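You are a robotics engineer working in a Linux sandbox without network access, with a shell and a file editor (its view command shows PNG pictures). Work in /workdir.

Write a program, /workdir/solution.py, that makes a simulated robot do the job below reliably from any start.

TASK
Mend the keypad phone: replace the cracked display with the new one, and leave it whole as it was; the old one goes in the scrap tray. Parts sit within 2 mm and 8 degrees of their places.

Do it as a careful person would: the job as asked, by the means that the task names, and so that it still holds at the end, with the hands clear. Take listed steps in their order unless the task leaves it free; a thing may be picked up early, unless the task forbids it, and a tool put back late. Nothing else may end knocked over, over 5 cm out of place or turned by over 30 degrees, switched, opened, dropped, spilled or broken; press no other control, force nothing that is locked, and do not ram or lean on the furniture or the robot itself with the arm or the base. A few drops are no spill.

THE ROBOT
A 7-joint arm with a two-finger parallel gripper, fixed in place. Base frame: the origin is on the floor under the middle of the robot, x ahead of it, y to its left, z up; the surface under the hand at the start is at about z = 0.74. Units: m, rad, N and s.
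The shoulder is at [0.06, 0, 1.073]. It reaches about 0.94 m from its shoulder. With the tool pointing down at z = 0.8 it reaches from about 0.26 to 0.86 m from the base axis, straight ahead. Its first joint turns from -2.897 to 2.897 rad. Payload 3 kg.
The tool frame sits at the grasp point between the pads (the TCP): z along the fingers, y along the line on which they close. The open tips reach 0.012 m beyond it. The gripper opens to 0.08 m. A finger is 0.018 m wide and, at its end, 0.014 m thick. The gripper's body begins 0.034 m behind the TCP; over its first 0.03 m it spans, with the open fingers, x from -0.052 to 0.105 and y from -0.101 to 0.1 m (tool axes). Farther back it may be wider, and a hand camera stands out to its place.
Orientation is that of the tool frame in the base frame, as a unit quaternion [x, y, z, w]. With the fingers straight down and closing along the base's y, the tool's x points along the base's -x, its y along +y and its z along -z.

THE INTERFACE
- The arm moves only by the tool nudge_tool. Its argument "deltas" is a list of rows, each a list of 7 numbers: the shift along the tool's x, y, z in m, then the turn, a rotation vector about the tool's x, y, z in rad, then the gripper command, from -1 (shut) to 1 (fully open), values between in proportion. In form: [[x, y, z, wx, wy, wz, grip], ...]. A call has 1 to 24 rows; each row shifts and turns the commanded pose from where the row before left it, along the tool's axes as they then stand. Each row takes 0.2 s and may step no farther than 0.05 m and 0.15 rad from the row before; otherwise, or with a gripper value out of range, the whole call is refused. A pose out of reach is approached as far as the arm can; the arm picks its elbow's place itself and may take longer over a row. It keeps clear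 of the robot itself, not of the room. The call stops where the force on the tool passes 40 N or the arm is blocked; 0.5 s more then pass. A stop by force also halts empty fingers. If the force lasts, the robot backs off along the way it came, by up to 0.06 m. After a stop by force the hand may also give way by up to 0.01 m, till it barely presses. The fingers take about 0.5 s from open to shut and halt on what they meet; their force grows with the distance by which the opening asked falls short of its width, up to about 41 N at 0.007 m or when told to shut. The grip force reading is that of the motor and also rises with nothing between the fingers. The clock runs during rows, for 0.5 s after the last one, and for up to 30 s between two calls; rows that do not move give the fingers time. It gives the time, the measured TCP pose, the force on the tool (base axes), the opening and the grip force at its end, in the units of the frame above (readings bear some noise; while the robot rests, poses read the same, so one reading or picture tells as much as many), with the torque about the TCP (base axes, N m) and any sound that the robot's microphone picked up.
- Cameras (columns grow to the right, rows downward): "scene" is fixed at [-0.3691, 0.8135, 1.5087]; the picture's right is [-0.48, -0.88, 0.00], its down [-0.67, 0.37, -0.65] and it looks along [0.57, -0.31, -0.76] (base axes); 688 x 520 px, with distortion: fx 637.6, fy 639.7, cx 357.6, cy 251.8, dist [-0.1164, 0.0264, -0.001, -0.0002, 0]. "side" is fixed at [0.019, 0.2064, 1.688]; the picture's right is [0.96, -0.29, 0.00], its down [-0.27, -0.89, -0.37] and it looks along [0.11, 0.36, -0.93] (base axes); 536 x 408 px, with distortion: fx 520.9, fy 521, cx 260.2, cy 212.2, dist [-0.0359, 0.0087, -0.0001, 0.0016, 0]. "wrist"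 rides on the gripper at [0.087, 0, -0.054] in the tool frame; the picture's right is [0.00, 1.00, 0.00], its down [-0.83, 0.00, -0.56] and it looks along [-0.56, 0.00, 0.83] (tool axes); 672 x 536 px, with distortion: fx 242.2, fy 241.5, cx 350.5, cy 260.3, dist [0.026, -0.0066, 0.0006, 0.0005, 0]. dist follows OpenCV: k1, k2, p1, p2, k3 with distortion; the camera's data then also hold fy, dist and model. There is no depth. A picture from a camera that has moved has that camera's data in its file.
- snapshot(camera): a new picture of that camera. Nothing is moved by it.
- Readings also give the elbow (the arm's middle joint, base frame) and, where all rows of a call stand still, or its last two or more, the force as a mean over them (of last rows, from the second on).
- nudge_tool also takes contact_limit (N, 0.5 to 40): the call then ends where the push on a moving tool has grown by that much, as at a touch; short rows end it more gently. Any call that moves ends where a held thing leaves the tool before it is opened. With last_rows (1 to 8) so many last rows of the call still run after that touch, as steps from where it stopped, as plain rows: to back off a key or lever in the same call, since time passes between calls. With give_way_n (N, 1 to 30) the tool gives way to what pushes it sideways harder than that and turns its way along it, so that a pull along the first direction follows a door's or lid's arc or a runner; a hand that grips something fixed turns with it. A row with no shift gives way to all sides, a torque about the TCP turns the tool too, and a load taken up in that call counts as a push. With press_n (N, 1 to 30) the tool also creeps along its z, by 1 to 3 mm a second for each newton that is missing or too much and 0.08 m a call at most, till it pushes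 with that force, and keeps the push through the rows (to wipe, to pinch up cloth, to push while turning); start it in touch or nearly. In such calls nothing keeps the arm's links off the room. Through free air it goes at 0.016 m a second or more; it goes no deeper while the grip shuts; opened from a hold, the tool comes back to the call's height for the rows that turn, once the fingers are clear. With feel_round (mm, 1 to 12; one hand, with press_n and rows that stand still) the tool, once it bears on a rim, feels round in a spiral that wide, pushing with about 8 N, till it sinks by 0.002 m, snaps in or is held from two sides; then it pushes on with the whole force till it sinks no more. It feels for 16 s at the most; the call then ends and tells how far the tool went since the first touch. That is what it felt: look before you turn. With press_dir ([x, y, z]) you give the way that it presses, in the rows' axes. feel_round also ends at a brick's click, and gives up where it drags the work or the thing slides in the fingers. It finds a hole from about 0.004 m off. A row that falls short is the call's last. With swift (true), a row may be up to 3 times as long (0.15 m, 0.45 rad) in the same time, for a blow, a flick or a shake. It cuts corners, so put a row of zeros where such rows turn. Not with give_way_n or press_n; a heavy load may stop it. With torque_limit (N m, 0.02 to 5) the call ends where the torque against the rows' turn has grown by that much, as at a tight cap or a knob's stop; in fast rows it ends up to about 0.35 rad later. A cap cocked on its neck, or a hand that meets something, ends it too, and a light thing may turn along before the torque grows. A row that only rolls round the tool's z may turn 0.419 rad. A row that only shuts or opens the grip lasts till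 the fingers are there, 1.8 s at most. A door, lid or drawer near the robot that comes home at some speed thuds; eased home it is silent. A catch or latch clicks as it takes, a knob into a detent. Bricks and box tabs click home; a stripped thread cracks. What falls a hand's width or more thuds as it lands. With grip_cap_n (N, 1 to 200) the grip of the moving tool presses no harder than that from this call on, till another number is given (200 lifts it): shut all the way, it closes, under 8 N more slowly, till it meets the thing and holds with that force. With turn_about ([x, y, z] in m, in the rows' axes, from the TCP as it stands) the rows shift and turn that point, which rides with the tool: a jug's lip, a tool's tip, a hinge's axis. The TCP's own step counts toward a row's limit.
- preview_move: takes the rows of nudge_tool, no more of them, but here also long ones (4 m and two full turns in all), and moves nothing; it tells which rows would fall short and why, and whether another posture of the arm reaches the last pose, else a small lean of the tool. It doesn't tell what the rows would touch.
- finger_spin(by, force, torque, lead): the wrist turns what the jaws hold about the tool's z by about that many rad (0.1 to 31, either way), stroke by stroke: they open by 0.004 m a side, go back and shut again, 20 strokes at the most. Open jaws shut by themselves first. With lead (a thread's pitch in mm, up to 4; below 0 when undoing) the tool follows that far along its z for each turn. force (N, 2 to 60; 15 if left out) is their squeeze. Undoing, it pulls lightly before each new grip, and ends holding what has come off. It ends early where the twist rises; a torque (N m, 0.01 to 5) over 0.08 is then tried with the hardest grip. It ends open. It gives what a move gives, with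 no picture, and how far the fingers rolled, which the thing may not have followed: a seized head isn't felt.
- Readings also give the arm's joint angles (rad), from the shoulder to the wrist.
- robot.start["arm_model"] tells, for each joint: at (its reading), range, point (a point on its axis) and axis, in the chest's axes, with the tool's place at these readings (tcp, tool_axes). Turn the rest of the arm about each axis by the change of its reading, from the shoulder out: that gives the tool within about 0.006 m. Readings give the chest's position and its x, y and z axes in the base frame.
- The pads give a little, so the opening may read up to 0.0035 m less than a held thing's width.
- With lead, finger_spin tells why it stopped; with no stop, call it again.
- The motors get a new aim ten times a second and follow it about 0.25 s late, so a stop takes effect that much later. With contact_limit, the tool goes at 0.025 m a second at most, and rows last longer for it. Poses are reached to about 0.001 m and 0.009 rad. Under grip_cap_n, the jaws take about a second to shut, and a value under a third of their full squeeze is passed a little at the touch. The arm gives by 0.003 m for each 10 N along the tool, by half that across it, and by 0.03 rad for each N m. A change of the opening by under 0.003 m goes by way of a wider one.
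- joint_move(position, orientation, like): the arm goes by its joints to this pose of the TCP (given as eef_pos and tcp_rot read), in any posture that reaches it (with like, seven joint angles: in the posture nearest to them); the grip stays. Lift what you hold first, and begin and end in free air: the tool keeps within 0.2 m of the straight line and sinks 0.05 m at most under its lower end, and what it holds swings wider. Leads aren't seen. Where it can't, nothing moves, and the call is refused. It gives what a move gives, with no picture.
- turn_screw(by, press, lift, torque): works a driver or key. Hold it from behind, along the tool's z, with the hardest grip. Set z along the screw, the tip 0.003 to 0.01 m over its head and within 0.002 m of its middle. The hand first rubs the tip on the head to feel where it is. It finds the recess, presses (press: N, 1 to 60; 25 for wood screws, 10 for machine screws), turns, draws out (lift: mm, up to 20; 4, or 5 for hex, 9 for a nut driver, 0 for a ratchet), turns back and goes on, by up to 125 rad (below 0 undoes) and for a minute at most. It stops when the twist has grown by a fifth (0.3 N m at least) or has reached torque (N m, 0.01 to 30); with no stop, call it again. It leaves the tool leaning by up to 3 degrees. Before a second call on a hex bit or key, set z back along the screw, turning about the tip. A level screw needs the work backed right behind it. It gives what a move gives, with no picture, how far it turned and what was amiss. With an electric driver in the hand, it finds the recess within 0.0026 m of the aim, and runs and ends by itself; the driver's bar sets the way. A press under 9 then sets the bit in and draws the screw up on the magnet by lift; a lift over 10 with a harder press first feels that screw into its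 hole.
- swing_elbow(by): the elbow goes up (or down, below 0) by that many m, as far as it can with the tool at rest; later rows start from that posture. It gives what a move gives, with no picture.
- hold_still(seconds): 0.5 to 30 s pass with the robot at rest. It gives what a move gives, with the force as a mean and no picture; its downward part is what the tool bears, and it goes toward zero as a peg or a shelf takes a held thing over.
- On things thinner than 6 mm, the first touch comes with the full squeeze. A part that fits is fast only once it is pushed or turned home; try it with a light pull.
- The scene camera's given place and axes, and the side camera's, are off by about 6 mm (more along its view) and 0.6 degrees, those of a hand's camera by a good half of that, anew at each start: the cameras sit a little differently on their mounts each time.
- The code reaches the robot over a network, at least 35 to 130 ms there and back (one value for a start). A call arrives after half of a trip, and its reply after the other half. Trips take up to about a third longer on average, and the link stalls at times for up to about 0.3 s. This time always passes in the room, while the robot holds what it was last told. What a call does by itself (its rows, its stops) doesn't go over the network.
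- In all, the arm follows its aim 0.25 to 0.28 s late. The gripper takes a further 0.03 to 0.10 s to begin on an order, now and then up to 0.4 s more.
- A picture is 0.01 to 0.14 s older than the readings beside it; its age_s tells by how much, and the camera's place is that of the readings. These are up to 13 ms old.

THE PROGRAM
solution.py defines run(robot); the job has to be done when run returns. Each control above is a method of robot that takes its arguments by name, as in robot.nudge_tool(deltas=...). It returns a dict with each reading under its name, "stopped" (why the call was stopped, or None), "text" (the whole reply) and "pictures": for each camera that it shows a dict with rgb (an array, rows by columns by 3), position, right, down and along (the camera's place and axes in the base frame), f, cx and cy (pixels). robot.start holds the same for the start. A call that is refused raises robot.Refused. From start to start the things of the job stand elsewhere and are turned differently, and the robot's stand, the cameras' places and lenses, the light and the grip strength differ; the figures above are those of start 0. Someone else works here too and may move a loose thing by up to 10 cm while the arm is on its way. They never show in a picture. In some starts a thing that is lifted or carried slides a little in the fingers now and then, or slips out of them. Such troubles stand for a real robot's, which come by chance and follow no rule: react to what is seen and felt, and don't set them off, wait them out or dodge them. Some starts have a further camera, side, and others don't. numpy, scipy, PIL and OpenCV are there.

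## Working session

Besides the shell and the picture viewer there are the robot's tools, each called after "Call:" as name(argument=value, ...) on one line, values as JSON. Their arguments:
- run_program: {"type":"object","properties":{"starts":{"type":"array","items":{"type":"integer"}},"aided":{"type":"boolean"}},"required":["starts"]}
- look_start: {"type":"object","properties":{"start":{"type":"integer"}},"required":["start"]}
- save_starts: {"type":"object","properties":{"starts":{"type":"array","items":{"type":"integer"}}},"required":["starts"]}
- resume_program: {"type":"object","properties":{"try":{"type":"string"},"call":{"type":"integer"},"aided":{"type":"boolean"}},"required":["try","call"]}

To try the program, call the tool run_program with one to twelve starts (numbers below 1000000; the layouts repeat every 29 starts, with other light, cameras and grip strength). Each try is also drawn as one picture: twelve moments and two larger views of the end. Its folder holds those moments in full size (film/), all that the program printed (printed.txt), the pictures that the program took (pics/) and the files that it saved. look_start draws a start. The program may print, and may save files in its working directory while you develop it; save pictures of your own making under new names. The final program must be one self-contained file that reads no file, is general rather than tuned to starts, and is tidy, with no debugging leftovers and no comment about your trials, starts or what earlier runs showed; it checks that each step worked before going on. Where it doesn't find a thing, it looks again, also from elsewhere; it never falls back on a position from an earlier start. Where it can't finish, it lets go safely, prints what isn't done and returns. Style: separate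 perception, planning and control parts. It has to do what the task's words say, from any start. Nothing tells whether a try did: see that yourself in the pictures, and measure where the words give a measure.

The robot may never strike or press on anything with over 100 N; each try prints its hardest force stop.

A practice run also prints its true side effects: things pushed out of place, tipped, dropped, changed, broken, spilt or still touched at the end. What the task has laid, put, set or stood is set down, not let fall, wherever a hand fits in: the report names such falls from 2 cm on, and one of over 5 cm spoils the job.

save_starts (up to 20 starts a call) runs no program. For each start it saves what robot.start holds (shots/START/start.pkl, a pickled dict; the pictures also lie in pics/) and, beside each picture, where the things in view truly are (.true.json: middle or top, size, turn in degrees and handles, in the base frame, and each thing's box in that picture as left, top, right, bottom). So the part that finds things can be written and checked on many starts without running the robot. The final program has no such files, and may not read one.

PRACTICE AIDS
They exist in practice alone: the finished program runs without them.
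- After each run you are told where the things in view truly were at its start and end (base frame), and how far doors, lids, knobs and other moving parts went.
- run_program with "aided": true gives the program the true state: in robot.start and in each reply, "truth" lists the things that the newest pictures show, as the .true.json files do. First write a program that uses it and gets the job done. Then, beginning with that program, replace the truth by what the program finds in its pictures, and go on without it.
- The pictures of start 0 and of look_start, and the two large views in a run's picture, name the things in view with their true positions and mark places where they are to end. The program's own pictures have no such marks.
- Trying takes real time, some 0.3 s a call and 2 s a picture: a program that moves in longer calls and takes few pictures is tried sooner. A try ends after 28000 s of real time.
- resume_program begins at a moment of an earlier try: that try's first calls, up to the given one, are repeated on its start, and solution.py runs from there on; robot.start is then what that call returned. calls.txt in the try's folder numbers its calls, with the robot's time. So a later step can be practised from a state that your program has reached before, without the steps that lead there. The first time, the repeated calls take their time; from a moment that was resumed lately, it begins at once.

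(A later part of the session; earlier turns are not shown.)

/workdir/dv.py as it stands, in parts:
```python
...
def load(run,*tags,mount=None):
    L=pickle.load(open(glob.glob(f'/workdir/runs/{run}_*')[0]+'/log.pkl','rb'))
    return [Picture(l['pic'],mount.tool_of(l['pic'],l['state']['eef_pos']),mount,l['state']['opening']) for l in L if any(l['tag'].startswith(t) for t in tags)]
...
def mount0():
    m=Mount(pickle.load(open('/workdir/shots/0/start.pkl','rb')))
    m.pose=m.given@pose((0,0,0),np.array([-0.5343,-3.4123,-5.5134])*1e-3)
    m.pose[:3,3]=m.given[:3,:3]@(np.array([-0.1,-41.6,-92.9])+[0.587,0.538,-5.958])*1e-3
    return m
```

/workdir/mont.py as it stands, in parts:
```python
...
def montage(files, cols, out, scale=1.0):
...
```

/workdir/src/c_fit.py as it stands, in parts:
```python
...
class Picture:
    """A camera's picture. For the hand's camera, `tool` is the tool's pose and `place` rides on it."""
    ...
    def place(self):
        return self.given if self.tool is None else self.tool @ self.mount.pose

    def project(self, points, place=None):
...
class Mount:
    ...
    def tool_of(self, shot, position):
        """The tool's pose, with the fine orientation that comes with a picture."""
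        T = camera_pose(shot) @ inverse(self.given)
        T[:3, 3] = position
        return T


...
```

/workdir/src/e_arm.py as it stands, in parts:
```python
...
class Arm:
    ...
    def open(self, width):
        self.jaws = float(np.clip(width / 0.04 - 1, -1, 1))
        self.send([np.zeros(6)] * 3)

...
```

```bash
cd /workdir; cat src/c_fit.py src/e_arm.py
```

```text
# ------------------------------------------------ perception: pictures, fits

class Picture:
    """A camera's picture. For the hand's camera, `tool` is the tool's pose and `place` rides on it."""

    def __init__(self, shot, tool=None, mount=None, opening=0.0):
        self.rgb = np.asarray(shot['rgb'], np.float32)
        self.focal = np.array([shot['f'], shot.get('fy', shot['f'])])
        self.middle = np.array([shot['cx'], shot['cy']])
        self.dist = np.array(shot.get('dist', np.zeros(5)), float)
        self.tool, self.mount, self.opening = tool, mount, opening
        self.given = camera_pose(shot)

    @property
    def place(self):
        return self.given if self.tool is None else self.tool @ self.mount.pose

    def project(self, points, place=None):
        place = self.place if place is None else place
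        q = (points - place[:3, 3]) @ place[:3, :3]
        depth = np.maximum(q[..., 2], 1e-4)
        x, y = q[..., 0] / depth, q[..., 1] / depth
        r2 = np.minimum(x * x + y * y, 3.5)
        k1, k2, p1, p2, k3 = self.dist
        k = 1 + r2 * (k1 + r2 * (k2 + r2 * k3))
        u = x * k + 2 * p1 * x * y + p2 * (r2 + 2 * x * x)
        v = y * k + p1 * (r2 + 2 * y * y) + 2 * p2 * x * y
        return np.stack([u, v], -1) * self.focal + self.middle

    def sees(self, points, margin=4):
        """Which points are in the picture and not behind the gripper."""
        uv = self.project(points)
        size = np.array(self.rgb.shape[1::-1])
        seen = np.all((uv > margin) & (uv < size - 1 - margin), -1)
        if self.tool is None:
            return seen
        eye = self.mount.pose[:3, 3]
        ray = apply(inverse(self.tool), points) - eye
        seen &= -ray[..., 0] < BODY_SLOPE * ray[..., 2]
        ray[..., 1] = np.abs(ray[..., 1])
        ray[np.abs(ray) < 1e-9] = 1e-9
        for low, high in FINGER_BOXES:
            offset = np.array([0, self.opening / 2, 0]) - eye * (1, 0, 1)
            a, b = (low + offset) / ray, (high + offset) / ray
            enter, leave = np.minimum(a, b).max(-1), np.maximum(a, b).min(-1)
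            seen &= ~((enter < leave) & (enter < 1))
        return seen

    def slopes(self, blur):
        smooth = cv2.GaussianBlur(self.rgb, (0, 0), blur)
        return cv2.Sobel(smooth, -1, 1, 0) / 8, cv2.Sobel(smooth, -1, 0, 1) / 8


def sample(image, uv):
    uv = uv.astype(np.float32)
    return cv2.remap(image, uv[..., 0], uv[..., 1], cv2.INTER_LINEAR)


BODY_SLOPE = np.tan(70 * DEG)
FINGER_BOXES = np.array([[(-10, -0.5, -12), (10, 15, 12.5)], [(-13, 2, -45), (13, 60, -3)]]) * MM


def camera_pose(shot):
    T = np.eye(4)
    T[:3, :3] = Rotation.from_matrix(np.array([shot['right'], shot['down'], shot['along']]).T).as_matrix()
    T[:3, 3] = shot['position']
    return T


class Mount:
    """The place of the hand's camera on the tool."""

    def __init__(self, start):
        tool = pose(start['eef_pos'], Rotation.from_quat(start['tcp_rot']).as_rotvec())
        self.given = inverse(tool) @ camera_pose(start['pictures']['wrist'])
        self.pose = self.given.copy()

    def tool_of(self, shot, position):
        """The tool's pose, with the fine orientation that comes with a picture."""
        T = camera_pose(shot) @ inverse(self.given)
        T[:3, 3] = position
        return T


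class Body:
    """An edge model at a pose. `slack` is how far the pose may be off: three shifts, three turns."""

    def __init__(self, edges, T, slack):
        self.edges, self.pose, self.slack = edges, T.copy(), np.array(slack, float)
        self.centre = np.r_[(edges[:, :2].min(0) + edges[:, :2].max(0)) / 2, edges[:, 2].mean()]
        self.match = 0.0
        self.seen = 0.0

    def moved(self, step):
        return self.pose @ pose(step[:3]) @ about(self.centre, step[3:])

    def outline(self, picture, T=None):
        """The visible outline points (own frame), their pixels, outward normals there, and row numbers."""
        T = self.pose if T is None else T
        e = self.edges
        eye = apply(inverse(T), picture.place[:3, 3])
        facing = np.sum((eye[:2] - e[:, :2]) * e[:, 4:6], 1) > 0
        points = np.c_[e[:, :2], np.where(facing, e[:, 3], e[:, 2])]
        rows = np.flatnonzero(picture.sees(apply(T, points)))
        points = points[rows]
        along = np.c_[-e[rows, 5], e[rows, 4], np.zeros(len(rows))]
        uv = picture.project(apply(T, points))
        tangent = picture.project(apply(T, points + 0.2 * MM * along)) - uv
        tangent /= np.maximum(np.linalg.norm(tangent, axis=1, keepdims=True), 1e-9)
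        return points, uv, np.c_[-tangent[:, 1], tangent[:, 0]], rows


def contrast(change, hue):
    """How well an outward change of colour fits an edge whose inside has more of this hue."""
    known = np.any(hue != 0, -1)
    return np.where(known, -np.sum(change * hue, -1), 0.7 * np.linalg.norm(change, axis=-1))


def find_edges(picture, uv, normal, hue, reach):
    """Along each normal, the offset (px) and strength of the best edge within reach."""
    step = 0.5
    s = np.arange(-reach - 2.5, reach + 2.6, step)
    line = uv[:, None] + s[None, :, None] * normal[:, None]
    tangent = np.c_[normal[:, 1], -normal[:, 0]][:, None]
    profile = sum(sample(picture.rgb, line + k * tangent) for k in (-0.8, 0, 0.8)) / 3
    change = gaussian_filter1d(profile, 1.2, axis=1, order=1) / step
    score = contrast(change, hue[:, None])
    inner = score[:, 1:-1]
    peak = (inner >= score[:, :-2]) & (inner > score[:, 2:]) & (np.abs(s[1:-1]) <= reach)
    liking = np.where(peak, np.sqrt(np.maximum(inner, 0)), 0) * np.exp(-0.5 * (s[1:-1] / reach) ** 2)
    i, k = np.arange(len(uv)), liking.argmax(1) + 1
    a, b, c = score[i, k - 1], score[i, k], score[i, k + 1]
    offset = s[k] + step * 0.5 * (c - a) / np.maximum(2 * b - a - c, 1e-6)
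    return np.clip(offset, -reach, reach), np.where(liking.max(1) > 0, b, 0)


def search(body, pictures, shifts, yaws=(0,), blur=1.0):
    """Moves the body by the shift and yaw at which most of its edges show."""
    shifts = np.asarray(shifts, float)
    best = (-1, body.pose)
    slopes = [p.slopes(blur) for p in pictures]
    for yaw in yaws:
        T = body.moved((0, 0, 0, 0, 0, yaw))
        score = np.zeros(len(shifts))
        for picture, (du, dv) in zip(pictures, slopes):
            points, _, normal, rows = body.outline(picture, T)
            if len(rows):
                uv = picture.project(apply(T, points)[None] + (shifts @ body.pose[:3, :3].T)[:, None])
                change = sample(du, uv) * normal[:, :1] + sample(dv, uv) * normal[:, 1:]
                score += np.tanh(np.maximum(contrast(change, body.edges[rows, 6:]), 0) * blur / 15).sum(1)
        if score.max() > best[0]:
            best = (score.max(), pose(body.pose[:3, :3] @ shifts[score.argmax()]) @ T)
    body.pose = best[1]


def grid(x=0.0, y=0.0, z=0.0, step=0.5 * MM):
    """Shifts that cover plus and minus these ranges."""
    axes = [np.arange(-round(r / step), round(r / step) + 1) * step for r in (x, y, z)]
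    return np.stack(np.meshgrid(*axes), -1).reshape(-1, 3)


def plan_view(picture, T, x, y, z):
    """The picture as seen from above on the plane z of frame T, and where it shows that plane."""
    points = apply(T, np.stack(np.broadcast_arrays(x[None], y[:, None], z), -1))
    return sample(picture.rgb, picture.project(points)), picture.sees(points)


def printed_edges(pictures, T, x0, x1, y0, y1, z, step=0.15):
    """Edge rows for the bright print on a level face whose pose is known (mm)."""
    x, y = np.arange(x0, x1, step), np.arange(y0, y1, step)
    views = [plan_view(p, T, x * MM, y * MM, z * MM) for p in pictures]
    grey = sum(rgb.mean(2) * seen for rgb, seen in views) / np.maximum(sum(seen for _, seen in views), 1)
    gy, gx = np.gradient(cv2.GaussianBlur(grey, (0, 0), 1.0))
    size = np.hypot(gx, gy)
    unit = 2000 / size.max()
    ridge = cv2.Canny((gx * unit).astype(np.int16), (gy * unit).astype(np.int16), 900, 900, L2gradient=True)
    j, i = np.nonzero(ridge)
    order = np.argsort(-size[j, i])
    keep = order[np.unique(np.c_[j, i][order] // 8, axis=0, return_index=True)[1]]
    j, i = j[keep], i[keep]
    return edge_points(np.c_[x[i], y[j]], -np.c_[gx[j, i], gy[j, i]] / size[j, i, None], z, z, BRIGHT)


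def fit(bodies, pictures, reaches=(4, 3, 2, 2), mount_slack=None):
    """Moves the bodies (and, with mount_slack, the camera's mount) till their edges meet the pictures'."""
    mount = pictures[0].mount
    slack = np.concatenate([b.slack for b in bodies] + [np.zeros(6) if mount_slack is None else mount_slack])
    free = np.flatnonzero(slack > 0)
    total = np.zeros(len(slack))
    for reach in reaches:
        marks = []
        for picture in pictures:
            for index, body in enumerate(bodies):
                points, uv, normal, rows = body.outline(picture)
                if len(rows):
                    offset, strength = find_edges(picture, uv, normal, body.edges[rows, 6:], reach)
                    weight = np.clip((strength - 2.0) / 6.0, 0, 1)
                    marks.append((picture, index, points, uv + offset[:, None] * normal, normal, weight))
        if not marks:
            return

        def misses(x):
            poses = [b.moved(x[6 * i:6 * i + 6]) for i, b in enumerate(bodies)]
            eye = pose(x[-6:-3], x[-3:])
            return np.concatenate([
                np.sum((p.project(apply(poses[i], points), p.place @ eye) - found) * normal, 1)
                for p, i, points, found, normal, _ in marks])

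        x = np.zeros(len(slack))
        first = misses(x)
        J = np.stack([(misses(np.eye(len(x))[k] * 1e-5) - first) / 1e-5 for k in free], 1)
        trust = np.concatenate([m[5] for m in marks])
        prior = 1 / slack[free] ** 2
        for scale in np.geomspace(reach, max(0.35, reach / 6), 6):
            w = trust / (1 + ((first + J @ x[free]) / scale) ** 2) ** 2 / EDGE_NOISE ** 2
            x[free] = -np.linalg.solve(J.T @ (J * w[:, None]) + np.diag(prior), J.T @ (w * first) + prior * total[free])
        total += x
        for i, body in enumerate(bodies):
            body.pose = body.moved(x[6 * i:6 * i + 6])
        if mount_slack is not None:
            mount.pose = mount.pose @ pose(x[-6:-3], x[-3:])
    good = (np.abs(first + J @ x[free]) < 0.8) & (trust > 0.15)
    owner = np.concatenate([np.full(len(m[2]), m[1]) for m in marks])
    for i, body in enumerate(bodies):
        count = np.sum(owner == i)
        body.match = good[owner == i].sum() / max(count, 1)
        body.seen = count / len(body.edges) / len(pictures)


EDGE_NOISE = 1.0


# ------------------------------------------------------------ control: the arm

STIFFNESS = np.array([6700.0, 6700.0, 3300.0])


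class Arm:
    """Moves the tool. Rows are steps from the commanded pose, which is tracked here as `aim`."""

    def __init__(self, robot):
        self.robot, self.reading = robot, robot.start
        self.aim, self.doubt = self.pose, 0.5 * MM
        self.jaws = float(np.clip(self.opening / 0.04 - 1, -1, 1))
        self.sounds = []
        self.random = np.random.default_rng(0)

    @property
    def pose(self):
        return pose(self.reading['eef_pos'], Rotation.from_quat(self.reading['tcp_rot']).as_rotvec())

    @property
    def opening(self):
        return self.reading['opening']

    @property
    def force(self):
        return np.array(self.reading.get('mean force', self.reading['contact_force']))

    def send(self, rows, **options):
        """Runs the rows; tells whether all of them ran."""
        for first in range(0, len(rows), 24):
            deltas = [[float(v) for v in row] + [self.jaws] for row in rows[first:first + 24]]
            self.reading = self.robot.nudge_tool(deltas=deltas, **options)
            self.sounds += re.findall('[a-z]+', str(self.reading.get('heard') or ''))
            if self.reading['stopped']:
                return False
        return True

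    def rows(self, start, goal, step, turn=0.12):
        shift, spin = goal[:3, 3] - start[:3, 3], turn_of(inverse(start) @ goal)
        count = int(max(1, np.ceil(np.linalg.norm(shift) / step), np.ceil(np.linalg.norm(spin) / turn)))
        return [np.r_[(start @ pose(turn=spin * i / count))[:3, :3].T @ shift, spin] / count for i in range(count)]

    def move(self, *goals, step=0.04, turn=0.12, rest=1, **options):
        """Goes through the goals in straight lines; tells whether it got there unstopped."""
        rows, start = [], self.aim
        for goal in goals:
            rows += self.rows(start, goal, step, turn)
            self.doubt = np.hypot(self.doubt, 0.005 * np.linalg.norm(goal[:3, 3] - start[:3, 3]))
            start = goal
        self.aim = start.copy()
        arrived = self.send(rows + [np.zeros(6)] * rest, **options)
        if not arrived or 'press_n' in options:
            self.resync()
        elif rest and np.linalg.norm(self.force) < 2:
            self.learn()
        return arrived

    def learn(self):
        """Corrects the tracked aim by the measured pose, which scatters about it."""
        gain = self.doubt ** 2 / (self.doubt ** 2 + (0.6 * MM) ** 2)
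        position = self.aim[:3, 3] + gain * (self.pose[:3, 3] - self.aim[:3, 3])
        self.aim = blend(self.aim, self.pose, 0.15)
        self.aim[:3, 3] = position
        self.doubt = max(self.doubt * np.sqrt(1 - gain), 0.25 * MM)

    def resync(self):
        """Works the aim out anew from the measured pose and the push that bends the arm."""
        if np.linalg.norm(turn_of(inverse(self.aim) @ self.pose)) > 0.025:
            self.aim = self.pose
        self.aim[:3, 3] = self.pose[:3, 3] - self.force / STIFFNESS
        self.doubt = 0.8 * MM

    def settle(self, goal, within, tries=14):
        """Each move lands a little differently: repeats it till the tool is within these bounds (tool axes)."""
        for attempt in range(tries):
            if np.all(np.abs((inverse(goal) @ self.pose)[:3, 3]) <= np.multiply(within, 1 + 0.04 * attempt)):
                return True
            jitter = self.random.uniform(-1, 1, 6) * np.r_[np.multiply(within, 0.6), 0.002, 0.002, 0.001]
            self.move(goal @ pose(jitter[:3], jitter[3:]))
        return False

    def open(self, width):
        self.jaws = float(np.clip(width / 0.04 - 1, -1, 1))
        self.send([np.zeros(6)] * 3)

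    def shut(self, force):
        self.jaws = -1.0
        self.send([np.zeros(6)] * 4, grip_cap_n=force)
```

```bash
cd /workdir; cat exp1.py harness.py dv.py solution.py mont.py
```

```text
import sys; sys.path.insert(0,'/workdir')
from harness import *
DOWN=np.array([[0,-1,0,0],[-1,0,0,0],[0,0,-1,0],[0,0,0,1.]])
P=dict(cover=(50,0,13.9,200,(25,58)),keypad=(40,-27.5,15.2,20,(20,24.4)),frame=(39.4,22,13.9,20,(19.5,23)),display=(36,21.5,14.2,20,(18,21)))
RID=dict(keypad='rocker',frame='speaker')
TN=dict(cover=['front cover'],keypad=['keypad','menu rocker'],frame=['display frame','ear speaker'],display=['new display'])
def model(n): return np.vstack(EDGES[n])
def up(T,d): return pose((0,0,d))@T
def atz(T,z): T=T.copy(); T[2,3]=z; return T
class X:
    def __init__(s,robot):
        s.R=Recorder(robot); s.a=Arm(s.R)
        s.m=m=Mount(pickle.load(open('/workdir/shots/0/start.pkl','rb')))
        m.pose=m.given@pose((0,0,0),np.array([-0.5343,-3.4123,-5.5134])*1e-3)
        m.pose[:3,3]=m.given[:3,:3]@(np.array([-0.1,-41.6,-92.9])+[0.587,0.538,-5.958])*1e-3
        s.T=level(0.12017,0.59936,0.77004,-0.001)
        L=pickle.load(open('/workdir/runs/008_start0/log.pkl','rb'))[:11:2]
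        EDGES['keypad'].append(printed_edges([Picture(l['pic'],m.tool_of(l['pic'],l['state']['eef_pos']),m,.08) for l in L],s.T,-17,17,-50,-20,8.7))
    def snap(s,tag=''):
        s.R.tag=tag; sh=s.R.snapshot(camera='wrist')['pictures']['wrist']
        return Picture(sh,s.m.tool_of(sh,s.a.reading['eef_pos']),s.m,s.a.opening)
    def G(s,n): return pose((0,P[n][1]*MM,P[n][2]*MM))@DOWN
    def rel(s,n,A,B):
        D=inverse(A)@B; c=np.array([0,P[n][1]*MM,0]); return np.r_[(apply(D,c)-c)*1000,turn_of(D)/DEG]
    def rider(s,n,T,pics):
        if n in RID:
            b=Body(model(RID[n]),T,[.002,.002,.001,.1,.1,.1]); fit([b],pics,reaches=(3,2,2))
            D=inverse(T)@b.pose; print('      rider',(apply(D,b.centre)-b.centre)*1000,turn_of(D)/DEG,'%.2f'%b.match)
    def locate(s,n,T,tag,yaws=(0.5,-0.5)):
        a=s.a; pics=[]
        for y in yaws:
            g=atz(T@s.G(n),0.815)@pose((-0.012,0,0),(0,0,y))
            a.move(atz(a.aim,max(0.812,a.aim[2,3])),g,rest=2); pics.append(s.snap(tag))
        b=Body(model(n),T,[.003,.003,.002,.05,.05,.05]); search(b,pics,grid(2*MM,3*MM),blur=0.8); fit([b],pics,reaches=(3,2,2))
        print(tag,n,'vs expected',s.rel(n,T,b.pose),'%.2f'%b.match); s.rider(n,b.pose,pics); s.R.truth(*TN[n])
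        return b.pose
    def inhand(s,n,H,tag):
        p=s.snap(tag); b=Body(model(n),p.tool@H,[.0005,.002,.0005,.03,.03,.02])
        search(b,[p],grid(0,2*MM,0),blur=0.7); fit([b],[p],reaches=(3,2,2))
        print('   ',tag,n,'vs prior',s.rel(n,p.tool@H,b.pose),'%.2f'%b.match); s.rider(n,b.pose,[p])
        return inverse(p.tool)@b.pose
    def pick(s,n,T,gentle=True,dz=0,dx=0):
        a=s.a; g=T@s.G(n)@pose((0,dx,-dz)); w=P[n][0]*MM
        a.open(w+0.006); a.move(atz(a.aim,max(0.805,a.aim[2,3])),atz(g,0.805),up(g,0.005),step=0.03); a.move(g); ok=a.settle(g,(0.0012,0.0005,0.0004))
        if gentle: a.shut(6); s.R.say(f'   gentle {show(inverse(g)@a.pose)[:3]}')
        a.shut(P[n][3]); s.R.say(f'   shut {show(inverse(g)@a.pose)[:3]}')
        H=inverse(a.pose)@T; H[1,3]=0; H[:3,:3]=DOWN[:3,:3].T; H[0,3]=(inverse(a.pose)@T@pose((0,P[n][1]*MM,0)))[0,3]+P[n][1]*MM
        a.move(up(a.aim,0.006),step=0.001); s.R.say('   lifted')
        a.move(atz(a.aim,0.803),step=0.01,rest=2)
        return s.inhand(n,H,'held')
    def put(s,n,H,T):
        a=s.a; g=T@inverse(H)
        a.move(atz(g,0.803),up(g,0.004),step=0.025); a.move(up(g,0.003)); a.move(up(g,-0.003),step=0.0007,contact_limit=2,rest=0); s.R.say(f'   set {show(inverse(g)@a.pose)[:3]}')
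        T=a.pose@H
        a.open(P[n][0]*MM+0.006); a.move(atz(a.aim,0.805),step=0.015)
        return T
    def tuck(s,n,H,corner,outer,tilt,inset=0.0015,over=0.0008,f=2.5,fin=6,err=(0,0,0),clear=0.005):
        a=s.a; T=s.T@about((0,P[n][1]*MM,0),(0,0,err[2]))@pose((err[0],err[1],0)); sx,sy=corner; half=P[n][4]
        c=np.array([sx*half[0],P[n][1]+sy*half[1],0])*MM
        Q=about(c,(-sy*tilt[1],sx*tilt[0],0)); d=np.array([sx,sy,0.])*(1 if outer else -1); Hi=inverse(H)
        def say(t): s.R.say(f'    {t} {s.rel(n,s.T,a.pose@H)} corner {(apply(inverse(s.T)@a.pose@H,c)-c)*1000}')
        g=T@pose(d*inset)@Q@Hi
        a.move(atz(g,0.803),up(g,clear+0.003),step=0.025); a.move(up(g,clear)); a.settle(up(g,clear),(0.0006,0.0006,0.001))
        a.move(up(g,-0.003),step=0.0006,contact_limit=1.5,rest=0); say('touch')
        a.move(a.aim,rest=3,press_n=f); say('down')
        def lateral(goal):
            goal=goal.copy(); goal[2,3]=a.aim[2,3]; return goal
        a.move(lateral(T@pose(-d*over)@Q@Hi),step=0.0006,rest=3,press_n=f); say('slid')
        a.move(lateral(T@pose(-d*over)@Hi),turn=0.008,rest=4,press_n=f); say('flat')
        a.move(lateral(T@Hi),step=0.0004,rest=6,press_n=fin); say('home')
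    def release(s,n):
        a=s.a; a.move(up(a.aim,max(0,a.force[2]-1)/3300),rest=1); a.open(P[n][0]*MM+0.006); s.R.say('    open'); a.move(atz(a.aim,0.805),step=0.015)
import glob,pickle,sys
for f in sorted(glob.glob('/workdir/src/[a-z]_*.py')): exec(compile(open(f).read(),f,'exec'))
np.set_printoptions(suppress=True,linewidth=200,precision=2)
def show(T): return np.r_[T[:3,3]*1000,turn_of(T)/DEG]
class Recorder:
    def __init__(s,robot,verbose=False):
        s.r=robot; s.start=robot.start; s.Refused=robot.Refused; s.last=robot.start; s.log=[]; s.tag=''; s.T={}; s.verbose=verbose; s.n=0; s.upd(robot.start)
    def upd(s,r):
        for t in r.get('truth') or []: s.T[t['name']]=t
    def snapshot(s,camera):
        r=s.r.snapshot(camera=camera); s.upd(r); s.n+=1
        s.log.append(dict(tag=s.tag,n=s.n,cam=camera,pic=r['pictures'][camera],state={k:v for k,v in s.last.items() if k not in('pictures','truth','text')},truth=r.get('truth')))
        return r
    def __getattr__(s,name):
        f=getattr(s.r,name)
        def g(**k):
            r=f(**k); s.n+=1
            if 'eef_pos' in r: s.last=r
            if 'eef_pos' in r and (s.verbose or r.get('heard')): s.say(f"   #{s.n} {len(k.get('deltas',()))} { {a:b for a,b in k.items() if a!='deltas'} or ''}")
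            return r
        return g
    def say(s,tag):
        L=s.last
        print(tag,np.array(L['eef_pos'])*1000,'F',L.get('mean force',L['contact_force']),'M',L['ft_torque'],'op',L['opening'],L['gripper_force'],(L['stopped'] or '')[:60],L.get('heard',''),'t',L['time_s'])
    def truth(s,*names):
        for n in names:
            t=s.T.get(n); print('   truth',n,t and (t.get('centre'),t.get('yaw'),t.get('tilt'),t.get('foot_top_z')))
    def save(s): pickle.dump(s.log,open('log.pkl','wb'))
import glob,pickle,sys
for f in sorted(glob.glob('/workdir/src/[a-d]_*.py')): exec(compile(open(f).read(),f,'exec'))
from mont import montage
np.set_printoptions(suppress=True,linewidth=200,precision=2)
def load(run,*tags,mount=None):
    L=pickle.load(open(glob.glob(f'/workdir/runs/{run}_*')[0]+'/log.pkl','rb'))
    return [Picture(l['pic'],mount.tool_of(l['pic'],l['state']['eef_pos']),mount,l['state']['opening']) for l in L if any(l['tag'].startswith(t) for t in tags)]
def model(n): return np.vstack(EDGES[n])
def show(T): return np.r_[T[:3,3]*1000,turn_of(T)/DEG]
def draw(pic,bodies,scale=4,pad=15,size=None):
    U=[b.outline(pic) for b in bodies]; uv=np.vstack([u[1] for u in U])
    if not len(uv): return np.zeros((10,10,3),np.uint8)
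    lo=np.maximum(uv.min(0)-pad,0).astype(int); hi=(uv.max(0)+pad).astype(int)
    im=pic.rgb[lo[1]:hi[1],lo[0]:hi[0],::-1].astype(np.uint8)
    if size: scale=size/max(im.shape[:2])
    im=cv2.resize(im,None,fx=scale,fy=scale,interpolation=cv2.INTER_CUBIC)
    for b,(pts,uv,n,rows) in zip(bodies,U):
        if not len(rows): continue
        o,s=find_edges(pic,uv,n,b.edges[rows,6:],2)
        for p,oo,ss in zip(uv,o,s):
            q=((p-lo+0.5)*scale-0.5)*16
            cv2.circle(im,(int(q[0]),int(q[1])),20,(0,255,0) if abs(oo)<0.8 and ss>2.9 else (255,0,255),-1,cv2.LINE_AA,4)
    return im
def tune(name,sets,reach=2.5):
    """per side: suggested offset / top / foot corrections; sets: list of (pose,pictures)"""
    for si,E in enumerate(EDGES[name]):
        b=Body(E,np.eye(4),np.zeros(6)); rec=[]
        for T,pics in sets:
            b.pose=T
            for p in pics:
                pts,uv,n,rows=b.outline(p)
                if not len(rows): continue
                o,s=find_edges(p,uv,n,E[rows,6:],reach)
                out=np.c_[E[rows,4:6],np.zeros(len(rows))]
                jd=np.sum((p.project(apply(T,pts+out*MM))-uv)*n,1); jz=np.sum((p.project(apply(T,pts+[0,0,MM]))-uv)*n,1)
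                front=(pts[:,2]!=E[rows,2])
                rec.append(np.c_[E[rows,4:6],o,s,jd,jz,front])
        rec=np.vstack(rec)
        sides=dict(N=(0,1),S=(0,-1),E=(1,0),W=(-1,0)) if np.all(np.abs(E[:,4]*E[:,5])<1e-9) else dict(O=None)
        for k,nv in sides.items():
            r=rec if nv is None else rec[(rec[:,0]==nv[0])&(rec[:,1]==nv[1])]
            if not len(r): continue
            A=np.c_[r[:,4],r[:,5]*(1-r[:,6]),r[:,5]*r[:,6]]; x=np.zeros(3); w0=np.clip((r[:,3]-2)/6,0,1)
            for sc in (2,1,.6,.4,.4,.4):
                w=w0/(1+((r[:,2]-A@x)/sc)**2)**2; x=np.linalg.solve(A.T@(A*w[:,None])+np.eye(3)*1,A.T@(w*r[:,2]))
            e=np.abs(r[:,2]-A@x); f=r[:,6]>0; g=(e<.5)&(w0>.15)
            print(name,si,k,'d,top,foot',x,'n back/front',(~f).sum(),f.sum(),'inl %.2f %.2f'%(g[~f].sum()/max(1,(~f).sum()),g[f].sum()/max(1,f.sum())),'str %.0f %.0f'%(np.median(r[~f,3]) if (~f).any() else 0,np.median(r[f,3]) if f.any() else 0))
def mount0():
    m=Mount(pickle.load(open('/workdir/shots/0/start.pkl','rb')))
    m.pose=m.given@pose((0,0,0),np.array([-0.5343,-3.4123,-5.5134])*1e-3)
    m.pose[:3,3]=m.given[:3,:3]@(np.array([-0.1,-41.6,-92.9])+[0.587,0.538,-5.958])*1e-3
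    return m
import sys; sys.path.insert(0,'/workdir')
from exp1 import *
def run(robot):
    x=X(robot); a=x.a; T=x.T
    try:
        a.move(atz(T@x.G('cover'),0.95),rest=2)
        x.locate('cover',T,'start')
        for k,(fin,cap) in enumerate(((6,200),(10,200),(15,200),(10,20),(15,20))):
            print('=====',fin,cap,x.R.n); P['cover']=P['cover'][:3]+(cap,)+P['cover'][4:]
            H=x.pick('cover',T)
            x.tuck('cover',H,(1,1),True,(2*DEG,1*DEG),fin=fin,inset=0.001)
            x.R.verbose=True; a.move(a.aim,rest=4); x.release('cover'); x.R.verbose=False; x.locate('cover',T,'seated')
        print(x.R.n,a.sounds)
    finally: x.R.save()
import sys, cv2, numpy as np
def montage(files, cols, out, scale=1.0):
    ims=[cv2.imread(f) if isinstance(f,str) else f for f in files]
    ims=[cv2.resize(i,None,fx=scale,fy=scale,interpolation=cv2.INTER_AREA if scale<1 else cv2.INTER_CUBIC) for i in ims]
    h=max(i.shape[0] for i in ims); w=max(i.shape[1] for i in ims)
    rows=(len(ims)+cols-1)//cols
    M=np.zeros((rows*h,cols*w,3),np.uint8)
    for k,i in enumerate(ims):
        M[(k//cols)*h:(k//cols)*h+i.shape[0],(k%cols)*w:(k%cols)*w+i.shape[1]]=i
    cv2.imwrite(out,M)
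if __name__=='__main__':
    montage(sys.argv[4:],int(sys.argv[2]),sys.argv[1],float(sys.argv[3]))
```

```bash
cd /workdir; cat runs/014_start0/printed.txt | cut -c1-220 | head -220
```

```text
== cover
   gentle [ 0.06  0.07 -0.06] [120.1 599.3 784. ] F [0.15, -0.03, -0.03] M [0.0, 0.06, -0.03] op 0.0498 7.9   t 13.2
   shut [ 0.06  0.07 -0.06] [120.1 599.3 784. ] F [-0.14, -0.1, -0.08] M [-0.01, 0.02, 0.02] op 0.0493 39.7   t 14.6
   #9 8  [121.5 599.3 789.9] F [-0.1, -0.2, -0.5] M [-0.04, -0.02, 0.0] op 0.0493 39.1  pop t 16.8
   lifted [121.5 599.3 789.9] F [-0.1, -0.2, -0.5] M [-0.04, -0.02, 0.0] op 0.0493 39.1  pop t 16.8
    held cover vs prior [-0.03  0.33 -0.14  0.38 -0.32 -0.39] 0.93
   set [-0.18  0.72  0.  ] [ -0.4 639.3 767.1] F [-0.1, 0.2, 0.2] M [-0.03, 0.0, -0.02] op 0.0493 39.4 stopped in row 6: the force on the tool changed by as much a  t 23.4
rest cover vs expected [ 0.44 -0.3  -0.06 -0.28  0.03  0.05] 0.96
   truth front cover ([0.0, 0.64, 0.757], 0.0, 0, [0.753, 0.761])
== keypad
   gentle [-0.04 -0.26  0.34] [120.4 571.9 784.9] F [0.14, -0.14, 0.03] M [-0.01, 0.01, 0.01] op 0.0396 5.5   t 39.5
   shut [-0.04 -0.26  0.34] [120.4 571.9 784.9] F [-0.11, -0.03, 0.23] M [-0.01, -0.03, 0.02] op 0.039 18.6   t 40.9
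   lifted [120.1 571.8 791.8] F [-0.1, 0.3, -0.1] M [-0.01, 0.0, -0.04] op 0.039 18.0   t 43.0
    held keypad vs prior [-0.07  0.08  0.12  0.07 -0.03 -0.25] 0.85
      rider [ 0.01 -0.37 -0.02] [1.96 0.2  0.64] 1.00
   set [-0.99  0.32 -0.4 ] [-75.  677.5 768.1] F [0.2, 1.2, 0.9] M [0.02, 0.03, -0.02] op 0.039 17.8 stopped in row 7: the force on the tool changed by as much a  t 50.7
rest keypad vs expected [-0.16  0.06 -0.13 -0.14 -0.47  0.09] 0.95
      rider [ 0.1  -0.22 -0.15] [1.57 0.21 0.46] 0.97
   truth keypad ([-0.075, 0.678, 0.757], 0.0, 0, [0.753, 0.761])
   truth menu rocker ([-0.075, 0.694, 0.76], 0.0, 0, [0.758, 0.763])
== frame
   gentle [-1.44 -0.01  0.14] [120.2 622.8 783.8] F [0.11, -0.13, -0.03] M [0.04, 0.01, 0.0] op 0.0389 7.9   t 72.2
   shut [-1.44 -0.01  0.14] [120.2 622.8 783.8] F [0.25, 0.18, 0.06] M [0.0, -0.02, 0.02] op 0.0386 19.3   t 73.6
   #50 8  [120.3 623.4 789.7] F [-0.3, -0.5, 0.4] M [-0.02, 0.01, 0.06] op 0.0386 19.1  pop t 75.8
   lifted [120.3 623.4 789.7] F [-0.3, -0.5, 0.4] M [-0.02, 0.01, 0.06] op 0.0386 19.1  pop t 75.8
    held frame vs prior [-0.   -0.13  0.32 -0.09 -0.44 -0.17] 0.96
      rider [ 0.01  0.13 -0.04] [ 2.34  0.23 -0.31] 1.00
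   set [-0.52  0.97 -1.28] [-35.8 491.6 758.7] F [0.7, 0.3, 0.3] M [0.01, 0.01, 0.03] op 0.0386 19.5 stopped in row 4: the force on the tool changed by as much a  t 82.8
rest frame vs expected [ 0.11 -0.14 -0.1  -0.75  0.21  0.12] 0.93
      rider [0.03 0.02 0.31] [3.3  0.12 0.16] 1.00
   truth display frame ([-0.036, 0.493, 0.748], 0.0, 0, [0.745, 0.75])
   truth ear speaker ([-0.036, 0.517, 0.749], 0.0, 0, [0.747, 0.751])
== old
   gentle [-0.14 -0.01 -0.16] [120.2 621.  784.4] F [0.1, 0.08, -0.05] M [-0.02, -0.01, -0.03] op 0.0357 5.5   t 99.0
   shut [-0.14 -0.01 -0.06] [120.2 621.  784.3] F [0.23, 0.0, 0.1] M [0.01, 0.0, -0.02] op 0.0351 18.2   t 100.3
   lifted [121.4 621.3 789.4] F [-0.7, 0.3, -0.1] M [-0.01, 0.04, 0.02] op 0.0351 17.6   t 102.5
    held display vs prior [-0.05  0.2   0.19  0.24  0.08 -0.22] 0.91
   set [ 0.2   0.73 -0.23] [236.3 642.8 758.3] F [-0.2, -0.5, 1.0] M [-0.02, -0.05, -0.02] op 0.0351 18.6 stopped in row 4: the force on the tool changed by as much a  t 108.7
new display vs expected [-0.32 -0.08  0.07 -0.14  0.08 -0.44] 0.97
   truth new display ([0.197, 0.468, 0.755], 8.0, 0, [0.753, 0.757])
   gentle [-0.68 -0.08 -0.44] [196.7 468.1 767.7] F [-0.07, -0.23, 0.06] M [0.02, 0.02, 0.05] op 0.0353 5.1   t 126.7
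   shut [-0.68 -0.08 -0.44] [196.7 468.1 767.7] F [-0.09, 0.05, 0.09] M [-0.03, 0.03, 0.0] op 0.0353 18.1   t 128.1
   lifted [196.8 467.2 774.4] F [0.2, -0.1, 1.0] M [0.01, 0.01, -0.04] op 0.0353 18.2   t 130.3
    held display vs prior [-0.02  0.08  0.2   0.46 -0.4  -0.01] 0.92
    touch [-1.39 -0.81  1.48 -2.13  1.87 -0.12] corner [-1.36 -0.87  0.11] [119.4 621.3 785.9] F [-0.8, -0.4, 0.1] M [-0.02, -0.02, 0.02] op 0.0353 18.5 stopped in row 11: the force on the tool changed by as much   t 139
    down [-1.11 -0.34  0.77 -1.89  1.95 -0.12] corner [-1.08 -0.4  -0.53] [119.7 621.7 785.2] F [-0.08, -0.31, 2.48] M [0.02, 0.02, -0.02] op 0.0353 18.4   t 140.7
    slid [ 0.43  0.32  0.58 -2.05  1.79 -0.12] corner [ 0.46  0.26 -0.74] [121.2 622.4 785. ] F [-1.38, -0.59, 2.84] M [0.07, -0.03, 0.05] op 0.0353 18.2   t 142.7
    flat [ 0.5   0.74  0.33 -0.35 -0.07 -0.12] corner [0.55 0.71 0.23] [120.8 622.4 784.8] F [-3.64, -1.44, 2.69] M [-0.05, 0.02, -0.06] op 0.0353 18.8   t 145.4
    home [ 0.3   0.18 -0.27 -0.19 -0.07 -0.12] corner [ 0.35  0.15 -0.31] [120.6 621.8 784.2] F [-0.73, 0.52, 5.29] M [-0.05, -0.05, 0.04] op 0.0353 18.3   t 148.1
    open [120.6 621.7 784.3] F [-0.24, 0.08, 0.12] M [0.01, 0.0, -0.01] op 0.0421 0.0   t 151.3
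seated display vs expected [ 0.38 -0.16  0.08 -0.26  0.01 -0.  ] 0.91
   truth new display ([0.121, 0.621, 0.772], 0.0, 0, [0.77, 0.774])
== frame 104
   gentle [ 0.88 -0.45 -0.29] [-35.3 489.2 759.4] F [-0.17, 0.05, -0.12] M [0.03, 0.0, 0.0] op 0.0391 8.1   t 170.1
   shut [ 0.88 -0.45 -0.29] [-35.3 489.2 759.4] F [-0.01, 0.01, 0.0] M [0.01, -0.01, 0.01] op 0.0388 19.1   t 171.5
   lifted [-36.  490.6 766.3] F [0.0, 0.6, -0.5] M [0.0, -0.02, -0.03] op 0.0388 19.6   t 173.7
    held frame vs prior [ 0.02 -0.18  0.48  0.94 -0.71  0.25] 0.95
      rider [0.94 0.51 0.2 ] [ 0.73 -2.76  1.39] 1.00
    touch [ 1.84  1.5   2.94 -2.22  2.13  0.22] corner [1.73 1.54 1.32] [122.7 622.9 786.7] F [0.3, 0.2, 0.7] M [0.04, -0.03, 0.0] op 0.0388 19.3 stopped in row 8: the force on the tool changed by as much a  t 183.6
    down [ 1.86  1.82  2.73 -2.14  2.05  0.22] corner [1.75 1.86 1.18] [122.7 623.2 786.5] F [0.19, -0.24, 2.64] M [0.0, 0.02, 0.02] op 0.0388 19.5   t 185.0
    slid [-0.12 -0.77  1.53 -2.06  1.97  0.22] corner [-0.23 -0.72  0.04] [120.7 620.6 785.3] F [1.06, 2.21, 2.43] M [0.09, -0.01, -0.01] op 0.0388 19.5   t 187.6
   #125 11 {'press_n': 2.5} [120.3 620.6 784.3] F [2.69, 1.45, 3.08] M [-0.03, -0.02, 0.02] op 0.0388 19.0  snap t 190.4
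    flat [-0.13 -0.3   0.53 -0.11  0.35  0.14] corner [-0.18 -0.25  0.37] [120.3 620.6 784.3] F [2.69, 1.45, 3.08] M [-0.03, -0.02, 0.02] op 0.0388 19.0  snap t 190.4
    home [-0.11 -0.34  0.43  0.13  0.27  0.14] corner [-0.16 -0.3   0.39] [120.3 620.5 784.2] F [0.82, -1.82, 12.53] M [-0.07, 0.01, 0.03] op 0.0388 19.5   t 192.6
    open [120.3 620.5 784.2] F [0.15, 0.26, 0.25] M [-0.02, 0.03, 0.01] op 0.0456 0.2   t 195.8
seated frame vs expected [ 0.1  -0.19  0.15 -0.36 -0.23  0.19] 0.91
      rider [0.99 0.45 0.43] [ 2.65 -2.53  1.83] 1.00
   truth display frame ([0.12, 0.625, 0.773], 0.0, 0, [0.77, 0.775])
   truth ear speaker ([0.121, 0.649, 0.775], 2.0, 3, [0.772, 0.777])
== keypad 133
   gentle [0.74 0.04 0.27] [-75.4 676.9 768.2] F [0.05, -0.11, -0.04] M [0.05, -0.02, 0.0] op 0.04 5.7   t 211.3
   shut [0.74 0.04 0.27] [-75.4 676.9 768.2] F [0.06, 0.11, -0.04] M [0.03, -0.03, 0.01] op 0.039 18.1   t 212.7
   lifted [-74.8 675.7 774.6] F [0.0, -0.7, 0.7] M [0.01, 0.0, 0.0] op 0.039 18.3   t 214.9
    held keypad vs prior [-0.2   0.41  0.1   0.11  1.29 -0.11] 0.81
      rider [ 0.14 -0.3   0.02] [ 2.93 -0.95  0.39] 0.76
    touch [-2.17  1.85  1.97  2.14  2.18 -0.03] corner [-2.21  1.87  0.3 ] [118.4 572.  786.7] F [0.2, 0.7, -0.7] M [0.04, 0.01, -0.01] op 0.039 18.4 stopped in row 11: the force on the tool changed by as much   t 223.2
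    down [-1.99  1.93  1.87  2.06  2.26 -0.19] corner [-2.1   1.89  0.2 ] [118.6 572.1 786.6] F [-0.19, -0.66, 2.45] M [-0.08, 0.06, -0.03] op 0.039 18.3   t 224.6
    slid [ 0.36 -0.27  1.97  2.06  2.1  -0.19] corner [ 0.25 -0.31  0.36] [120.9 569.9 786.7] F [-2.37, 1.49, 2.5] M [-0.04, -0.02, -0.05] op 0.039 18.6   t 227.2
    flat [ 0.34 -0.07  0.11  0.12 -0.17 -0.21] corner [ 0.25 -0.14  0.12] [120.3 570.6 784.9] F [-0.99, 3.07, 2.62] M [-0.02, -0.07, -0.03] op 0.039 17.9   t 230.0
    home [ 0.34 -0.07  0.01  0.12 -0.17 -0.21] corner [ 0.25 -0.14  0.02] [120.3 570.6 784.8] F [-0.94, 1.42, 5.86] M [-0.05, -0.03, -0.05] op 0.039 18.4   t 232.2
    open [119.8 569.4 783.9] F [0.24, 0.38, 0.48] M [-0.01, -0.05, 0.02] op 0.0465 0.1   t 234.6
seated keypad vs expected [ 0.32 -0.41 -0.01  0.22 -0.16 -0.1 ] 0.94
      rider [ 0.14 -0.4  -0.21] [ 0.55 -0.11  0.14] 0.99
   truth keypad ([0.121, 0.572, 0.774], 0.0, 0, [0.77, 0.778])
   truth menu rocker ([0.121, 0.587, 0.777], 0.0, 0, [0.775, 0.78])
== cover 157
   gentle [-0.37  0.33  0.04] [ -0.4 639.8 766.8] F [0.09, -0.12, -0.21] M [-0.03, 0.0, 0.0] op 0.0497 4.8   t 248.1
   shut [-0.37  0.33  0.04] [ -0.4 639.8 766.8] F [0.08, -0.01, -0.09] M [0.01, 0.01, 0.0] op 0.0498 39.3   t 249.5
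   lifted [  0.8 640.3 772.6] F [-0.3, 0.6, -0.4] M [0.02, 0.0, 0.0] op 0.0498 38.9   t 251.7
    held cover vs prior [-0.08 -0.01  0.18  0.25  0.34 -0.29] 0.84
    touch [ 0.65  0.01  2.   -0.81  2.04 -0.07] corner [ 0.7  -0.04  0.29] [121.3 600.  785.7] F [-0.2, -0.1, 0.5] M [-0.01, 0.05, 0.01] op 0.0498 39.2 stopped in row 11: the force on the tool changed by as much   t 260.
    down [ 1.05  0.41  1.9  -0.81  2.04 -0.07] corner [1.09 0.36 0.19] [121.7 600.4 785.6] F [-0.85, -0.39, 2.55] M [0.13, -0.07, -0.04] op 0.0498 39.3   t 262.1
    slid [-0.45  0.04  2.   -0.65  2.04 -0.16] corner [-0.32 -0.03  0.45] [120.2 600.  785.7] F [1.9, 3.74, 1.52] M [0.12, -0.09, -0.02] op 0.0498 38.7   t 264.1
    flat [-0.04  0.02  0.89  0.08  0.34  0.09] corner [-0.14  0.06  0.82] [120.2 599.8 784.6] F [1.93, 4.03, 2.21] M [0.05, -0.05, -0.1] op 0.0498 39.4   t 266.5
   #173 8 {'press_n': 15} [120.1 600.2 783.4] F [0.65, -1.71, 15.08] M [-0.26, -0.22, 0.0] op 0.0498 39.7  snap, pop t 268.7
    home [ 0.03  0.44 -0.31  0.17 -0.39 -0.07] corner [0.1  0.41 0.03] [120.1 600.2 783.4] F [0.65, -1.71, 15.08] M [-0.26, -0.22, 0.0] op 0.0498 39.7  snap, pop t 268.7
   #175 3  [120.1 600.2 783.4] F [0.14, 0.11, -0.17] M [0.02, 0.01, -0.03] op 0.0566 0.0  pop t 271.5
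    open [120.1 600.2 783.4] F [0.14, 0.11, -0.17] M [0.02, 0.01, -0.03] op 0.0566 0.0  pop t 271.5
seated cover vs expected [ 0.04  0.31  0.52  0.3  -0.06  0.25] 0.83
   truth front cover ([0.12, 0.6, 0.774], 0.0, 0, [0.77, 0.778])
180 ['pop', 'pop', 'snap', 'snap', 'pop', 'pop']
```

View /workdir/start0/pics/000_scene.png

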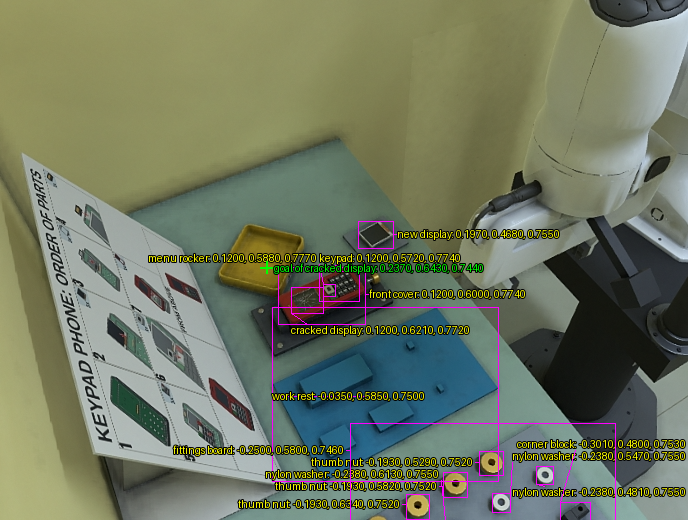

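View /workdir/start0/pics/000_wrist.png

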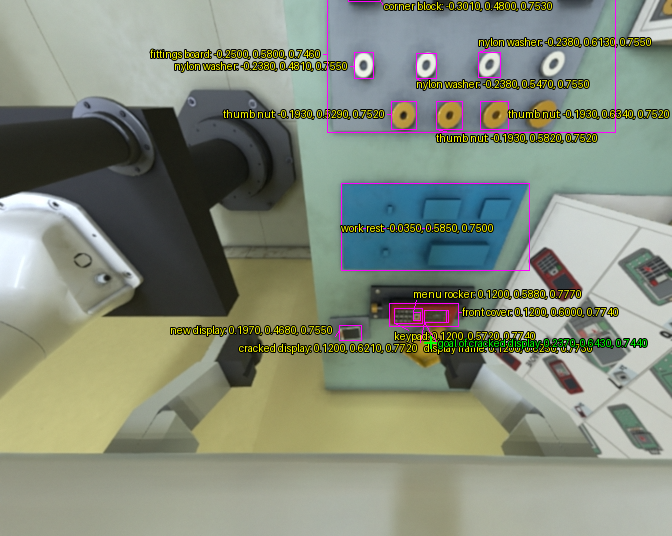

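```bash
cd /workdir; cat > t2.py <<'E'
from dv import *
L=pickle.load(open('runs/014_start0/log.pkl','rb'))
for i,l in enumerate(L): print(i,l['tag'],l['n'],np.array(l['state']['eef_pos'])*1000)
for r in ('008','009','010','011','013'):
    L=pickle.load(open(f'runs/{r}_start0/log.pkl','rb'))
    print(r,[(i,l['tag']) for i,l in enumerate(L)])
E
python t2.py; ls v | head -100
```

```text
0 held 11 [121.1 598.4 802.9]
1 rest 18 [  0.4 653.3 814.2]
2 rest 20 [ -0.3 651.9 815.3]
3 held 29 [119.6 572.  804.3]
4 rest 36 [-74.7 689.2 815.1]
5 rest 38 [-74.8 689.1 815.9]
6 held 52 [120.9 622.8 803.6]
7 rest 59 [-35.6 503.4 815.2]
8 rest 61 [-35.8 502.1 816. ]
9 held 69 [121.5 619.8 802.9]
10 new 76 [195.2 479.6 816.1]
11 new 78 [194.1 478.4 813.8]
12 held 89 [196.5 468.1 804. ]
13 seated 102 [120.  632.4 814.8]
14 seated 104 [120.5 632.8 815.1]
15 held 117 [-36.7 490.2 803.9]
16 seated 131 [120.  634.2 815. ]
17 seated 133 [119.5 634.3 814.6]
18 held 143 [-75.9 677.1 802.4]
19 seated 155 [120.3 582.9 814.8]
20 seated 157 [120.3 583.8 815.4]
21 held 165 [  1.6 639.4 802.5]
22 seated 178 [120.1 611.8 814. ]
23 seated 180 [120.  610.9 814.5]
008 [(0, '[0.12 0.59 0.77] 0.17 0 0'), (1, '[0.12 0.59 0.77] 0.22 0 0.35'), (2, '[0.12 0.59 0.77] 0.17 0.7 0'), (3, '[0.12 0.59 0.77] 0.22 0.7 0.35'), (4, '[0.12 0.59 0.77] 0.17 1.4 0'), (5, '[0.12 0.59 0.77] 0.22 1.4 0.35'), (6, '[0.12 0.59 0.77] 0.17 -0.7 0'), (7, '[0.12 0.59 0.77] 0.22 -0.7 0.35'), (8, '[0.12 0.59 0.77] 0.17 -1.4 0'), (9, '[0.12 0.59 0.77] 0.22 -1.4 0.35'), (10, '[0.12 0.59 0.77] 0.17 0 0.55'), (11, '[0.12 0.59 0.77] 0.2 0 0'), (12, '[0.12 0.59 0.77] 0.2 0 0'), (13, '[-0.035  0.63   0.755] 0.19 0 0'), (14, '[-0.035  0.63   0.755] 0.24 0 0.35'), (15, '[-0.035  0.63   0.755] 0.19 0.8 0'), (16, '[-0.035  0.63   0.755] 0.24 0.8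 0.35'), (17, '[-0.035  0.63   0.755] 0.19 1.4 0'), (18, '[-0.035  0.63   0.755] 0.24 1.4 0.35'), (19, '[-0.035  0.63   0.755] 0.19 -0.8 0'), (20, '[-0.035  0.63   0.755] 0.24 -0.8 0.35'), (21, '[-0.035  0.63   0.755] 0.19 -1.4 0'), (22, '[-0.035  0.63   0.755] 0.24 -1.4 0.35'), (23, '[-0.035  0.53   0.755] 0.18 0 0'), (24, '[-0.035  0.53   0.755] 0.18 1.0 0'), (25, '[-0.035  0.53   0.755] 0.18 -1.0 0'), (26, '[0.197 0.468 0.755] 0.16 0 0'), (27, '[0.197 0.468 0.755] 0.16 1.0 0'), (28, '[0.197 0.468 0.755] 0.16 -1.0 0'), (29, '[0.197 0.468 0.755] 0.16 0 0.5'), (30, '[0.237 0.643 0.744] 0.22 0 0.2'), (31, '[0.237 0.643 0.744] 0.22 0.6 0.2'), (32, '[0.237 0.643 0.744] 0.22 -0.6 0.2')]
009 [(0, 'cover held'), (1, 'cover down'), (2, 'released'), (3, 'open low'), (4, 'open low'), (5, 'open low'), (6, 'open low'), (7, 'open low'), (8, 'open low'), (9, 'open low'), (10, 'open low'), (11, 'open high'), (12, 'open high'), (13, 'open high'), (14, 'open high'), (15, 'open high'), (16, 'open high'), (17, 'open high'), (18, 'open high'), (19, 'cover'), (20, 'cover'), (21, 'cover'), (22, 'cover'), (23, 'cover'), (24, 'cover'), (25, 'cover'), (26, 'cover')]
010 [(0, 'keypad gripped'), (1, 'keypad lifted'), (2, 'keypad held'), (3, 'keypad down'), (4, 'keypad released'), (5, 'no keypad'), (6, 'no keypad'), (7, 'no keypad'), (8, 'no keypad'), (9, 'no keypad'), (10, 'no keypad'), (11, 'no keypad'), (12, 'no keypad'), (13, 'frame gripped'), (14, 'frame lifted'), (15, 'frame held'), (16, 'frame down'), (17, 'frame released'), (18, 'no frame'), (19, 'no frame'), (20, 'no frame'), (21, 'no frame'), (22, 'no frame'), (23, 'no frame'), (24, 'no frame'), (25, 'no frame'), (26, 'frame on rest'), (27, 'frame on rest'), (28, 'frame on rest'), (29, 'frame on rest'), (30, 'frame on rest'), (31, 'frame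 on rest'), (32, 'frame on rest'), (33, 'frame on rest')]
011 [(0, 'old gripped'), (1, 'old held'), (2, 'old down'), (3, 'old released'), (4, 'bare'), (5, 'bare'), (6, 'bare'), (7, 'bare'), (8, 'bare'), (9, 'bare'), (10, 'bare'), (11, 'bare'), (12, 'new'), (13, 'new'), (14, 'new'), (15, 'new'), (16, 'new'), (17, 'new'), (18, 'new'), (19, 'new'), (20, 'new gripped'), (21, 'new held'), (22, 'new above'), (23, 'new pressed')]
013 [(0, ''), (1, ''), (2, ''), (3, ''), (4, 'home'), (5, 'display in'), (6, ''), (7, 'home'), (8, 'frame in'), (9, ''), (10, 'home'), (11, 'keypad in'), (12, ''), (13, 'home'), (14, 'cover in')]
a.png
b.png
scenes1.png
```

```bash
cd /workdir; cat > t2.py <<'E'
from dv import *
m=mount0()
def pics(run,idx):
    L=pickle.load(open(glob.glob(f'/workdir/runs/{run}_*')[0]+'/log.pkl','rb'))
    return [Picture(L[i]['pic'],m.tool_of(L[i]['pic'],L[i]['state']['eef_pos']),m,L[i]['state']['opening']) for i in idx]
def crop(p,pt,r=0.016,size=420):
    c=p.project(np.array([pt]))[0]; d=np.linalg.norm(p.place[:3,3]-pt); R=r/d*242*1.1
    M=np.array([[2*R/size,0,c[0]-R],[0,2*R/size,c[1]-R]])
    im=cv2.warpAffine(p.rgb,M,(size,size),flags=cv2.INTER_CUBIC|cv2.WARP_INVERSE_MAP)
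    return np.clip((np.clip(im,0,255)/255)**0.7*255,0,255).astype(np.uint8)[...,::-1]
if __name__=='__main__':
    sp=np.array([0.1202,0.5994+0.0495,0.775])
    ims=[crop(p,sp) for p in pics('010',range(5,12))]+[crop(p,sp) for p in pics('014',[16,17])]
    ims+=[crop(p,p.tool[:3,3]+[0,0.0275,-0.009]) for p in pics('014',[6,15])]
    ims+=[crop(p,np.array([-0.036,0.517,0.749])) for p in pics('014',[7])]
    montage(ims,4,'v/a.png')
E
python t2.py
```

```text
(no output)
```

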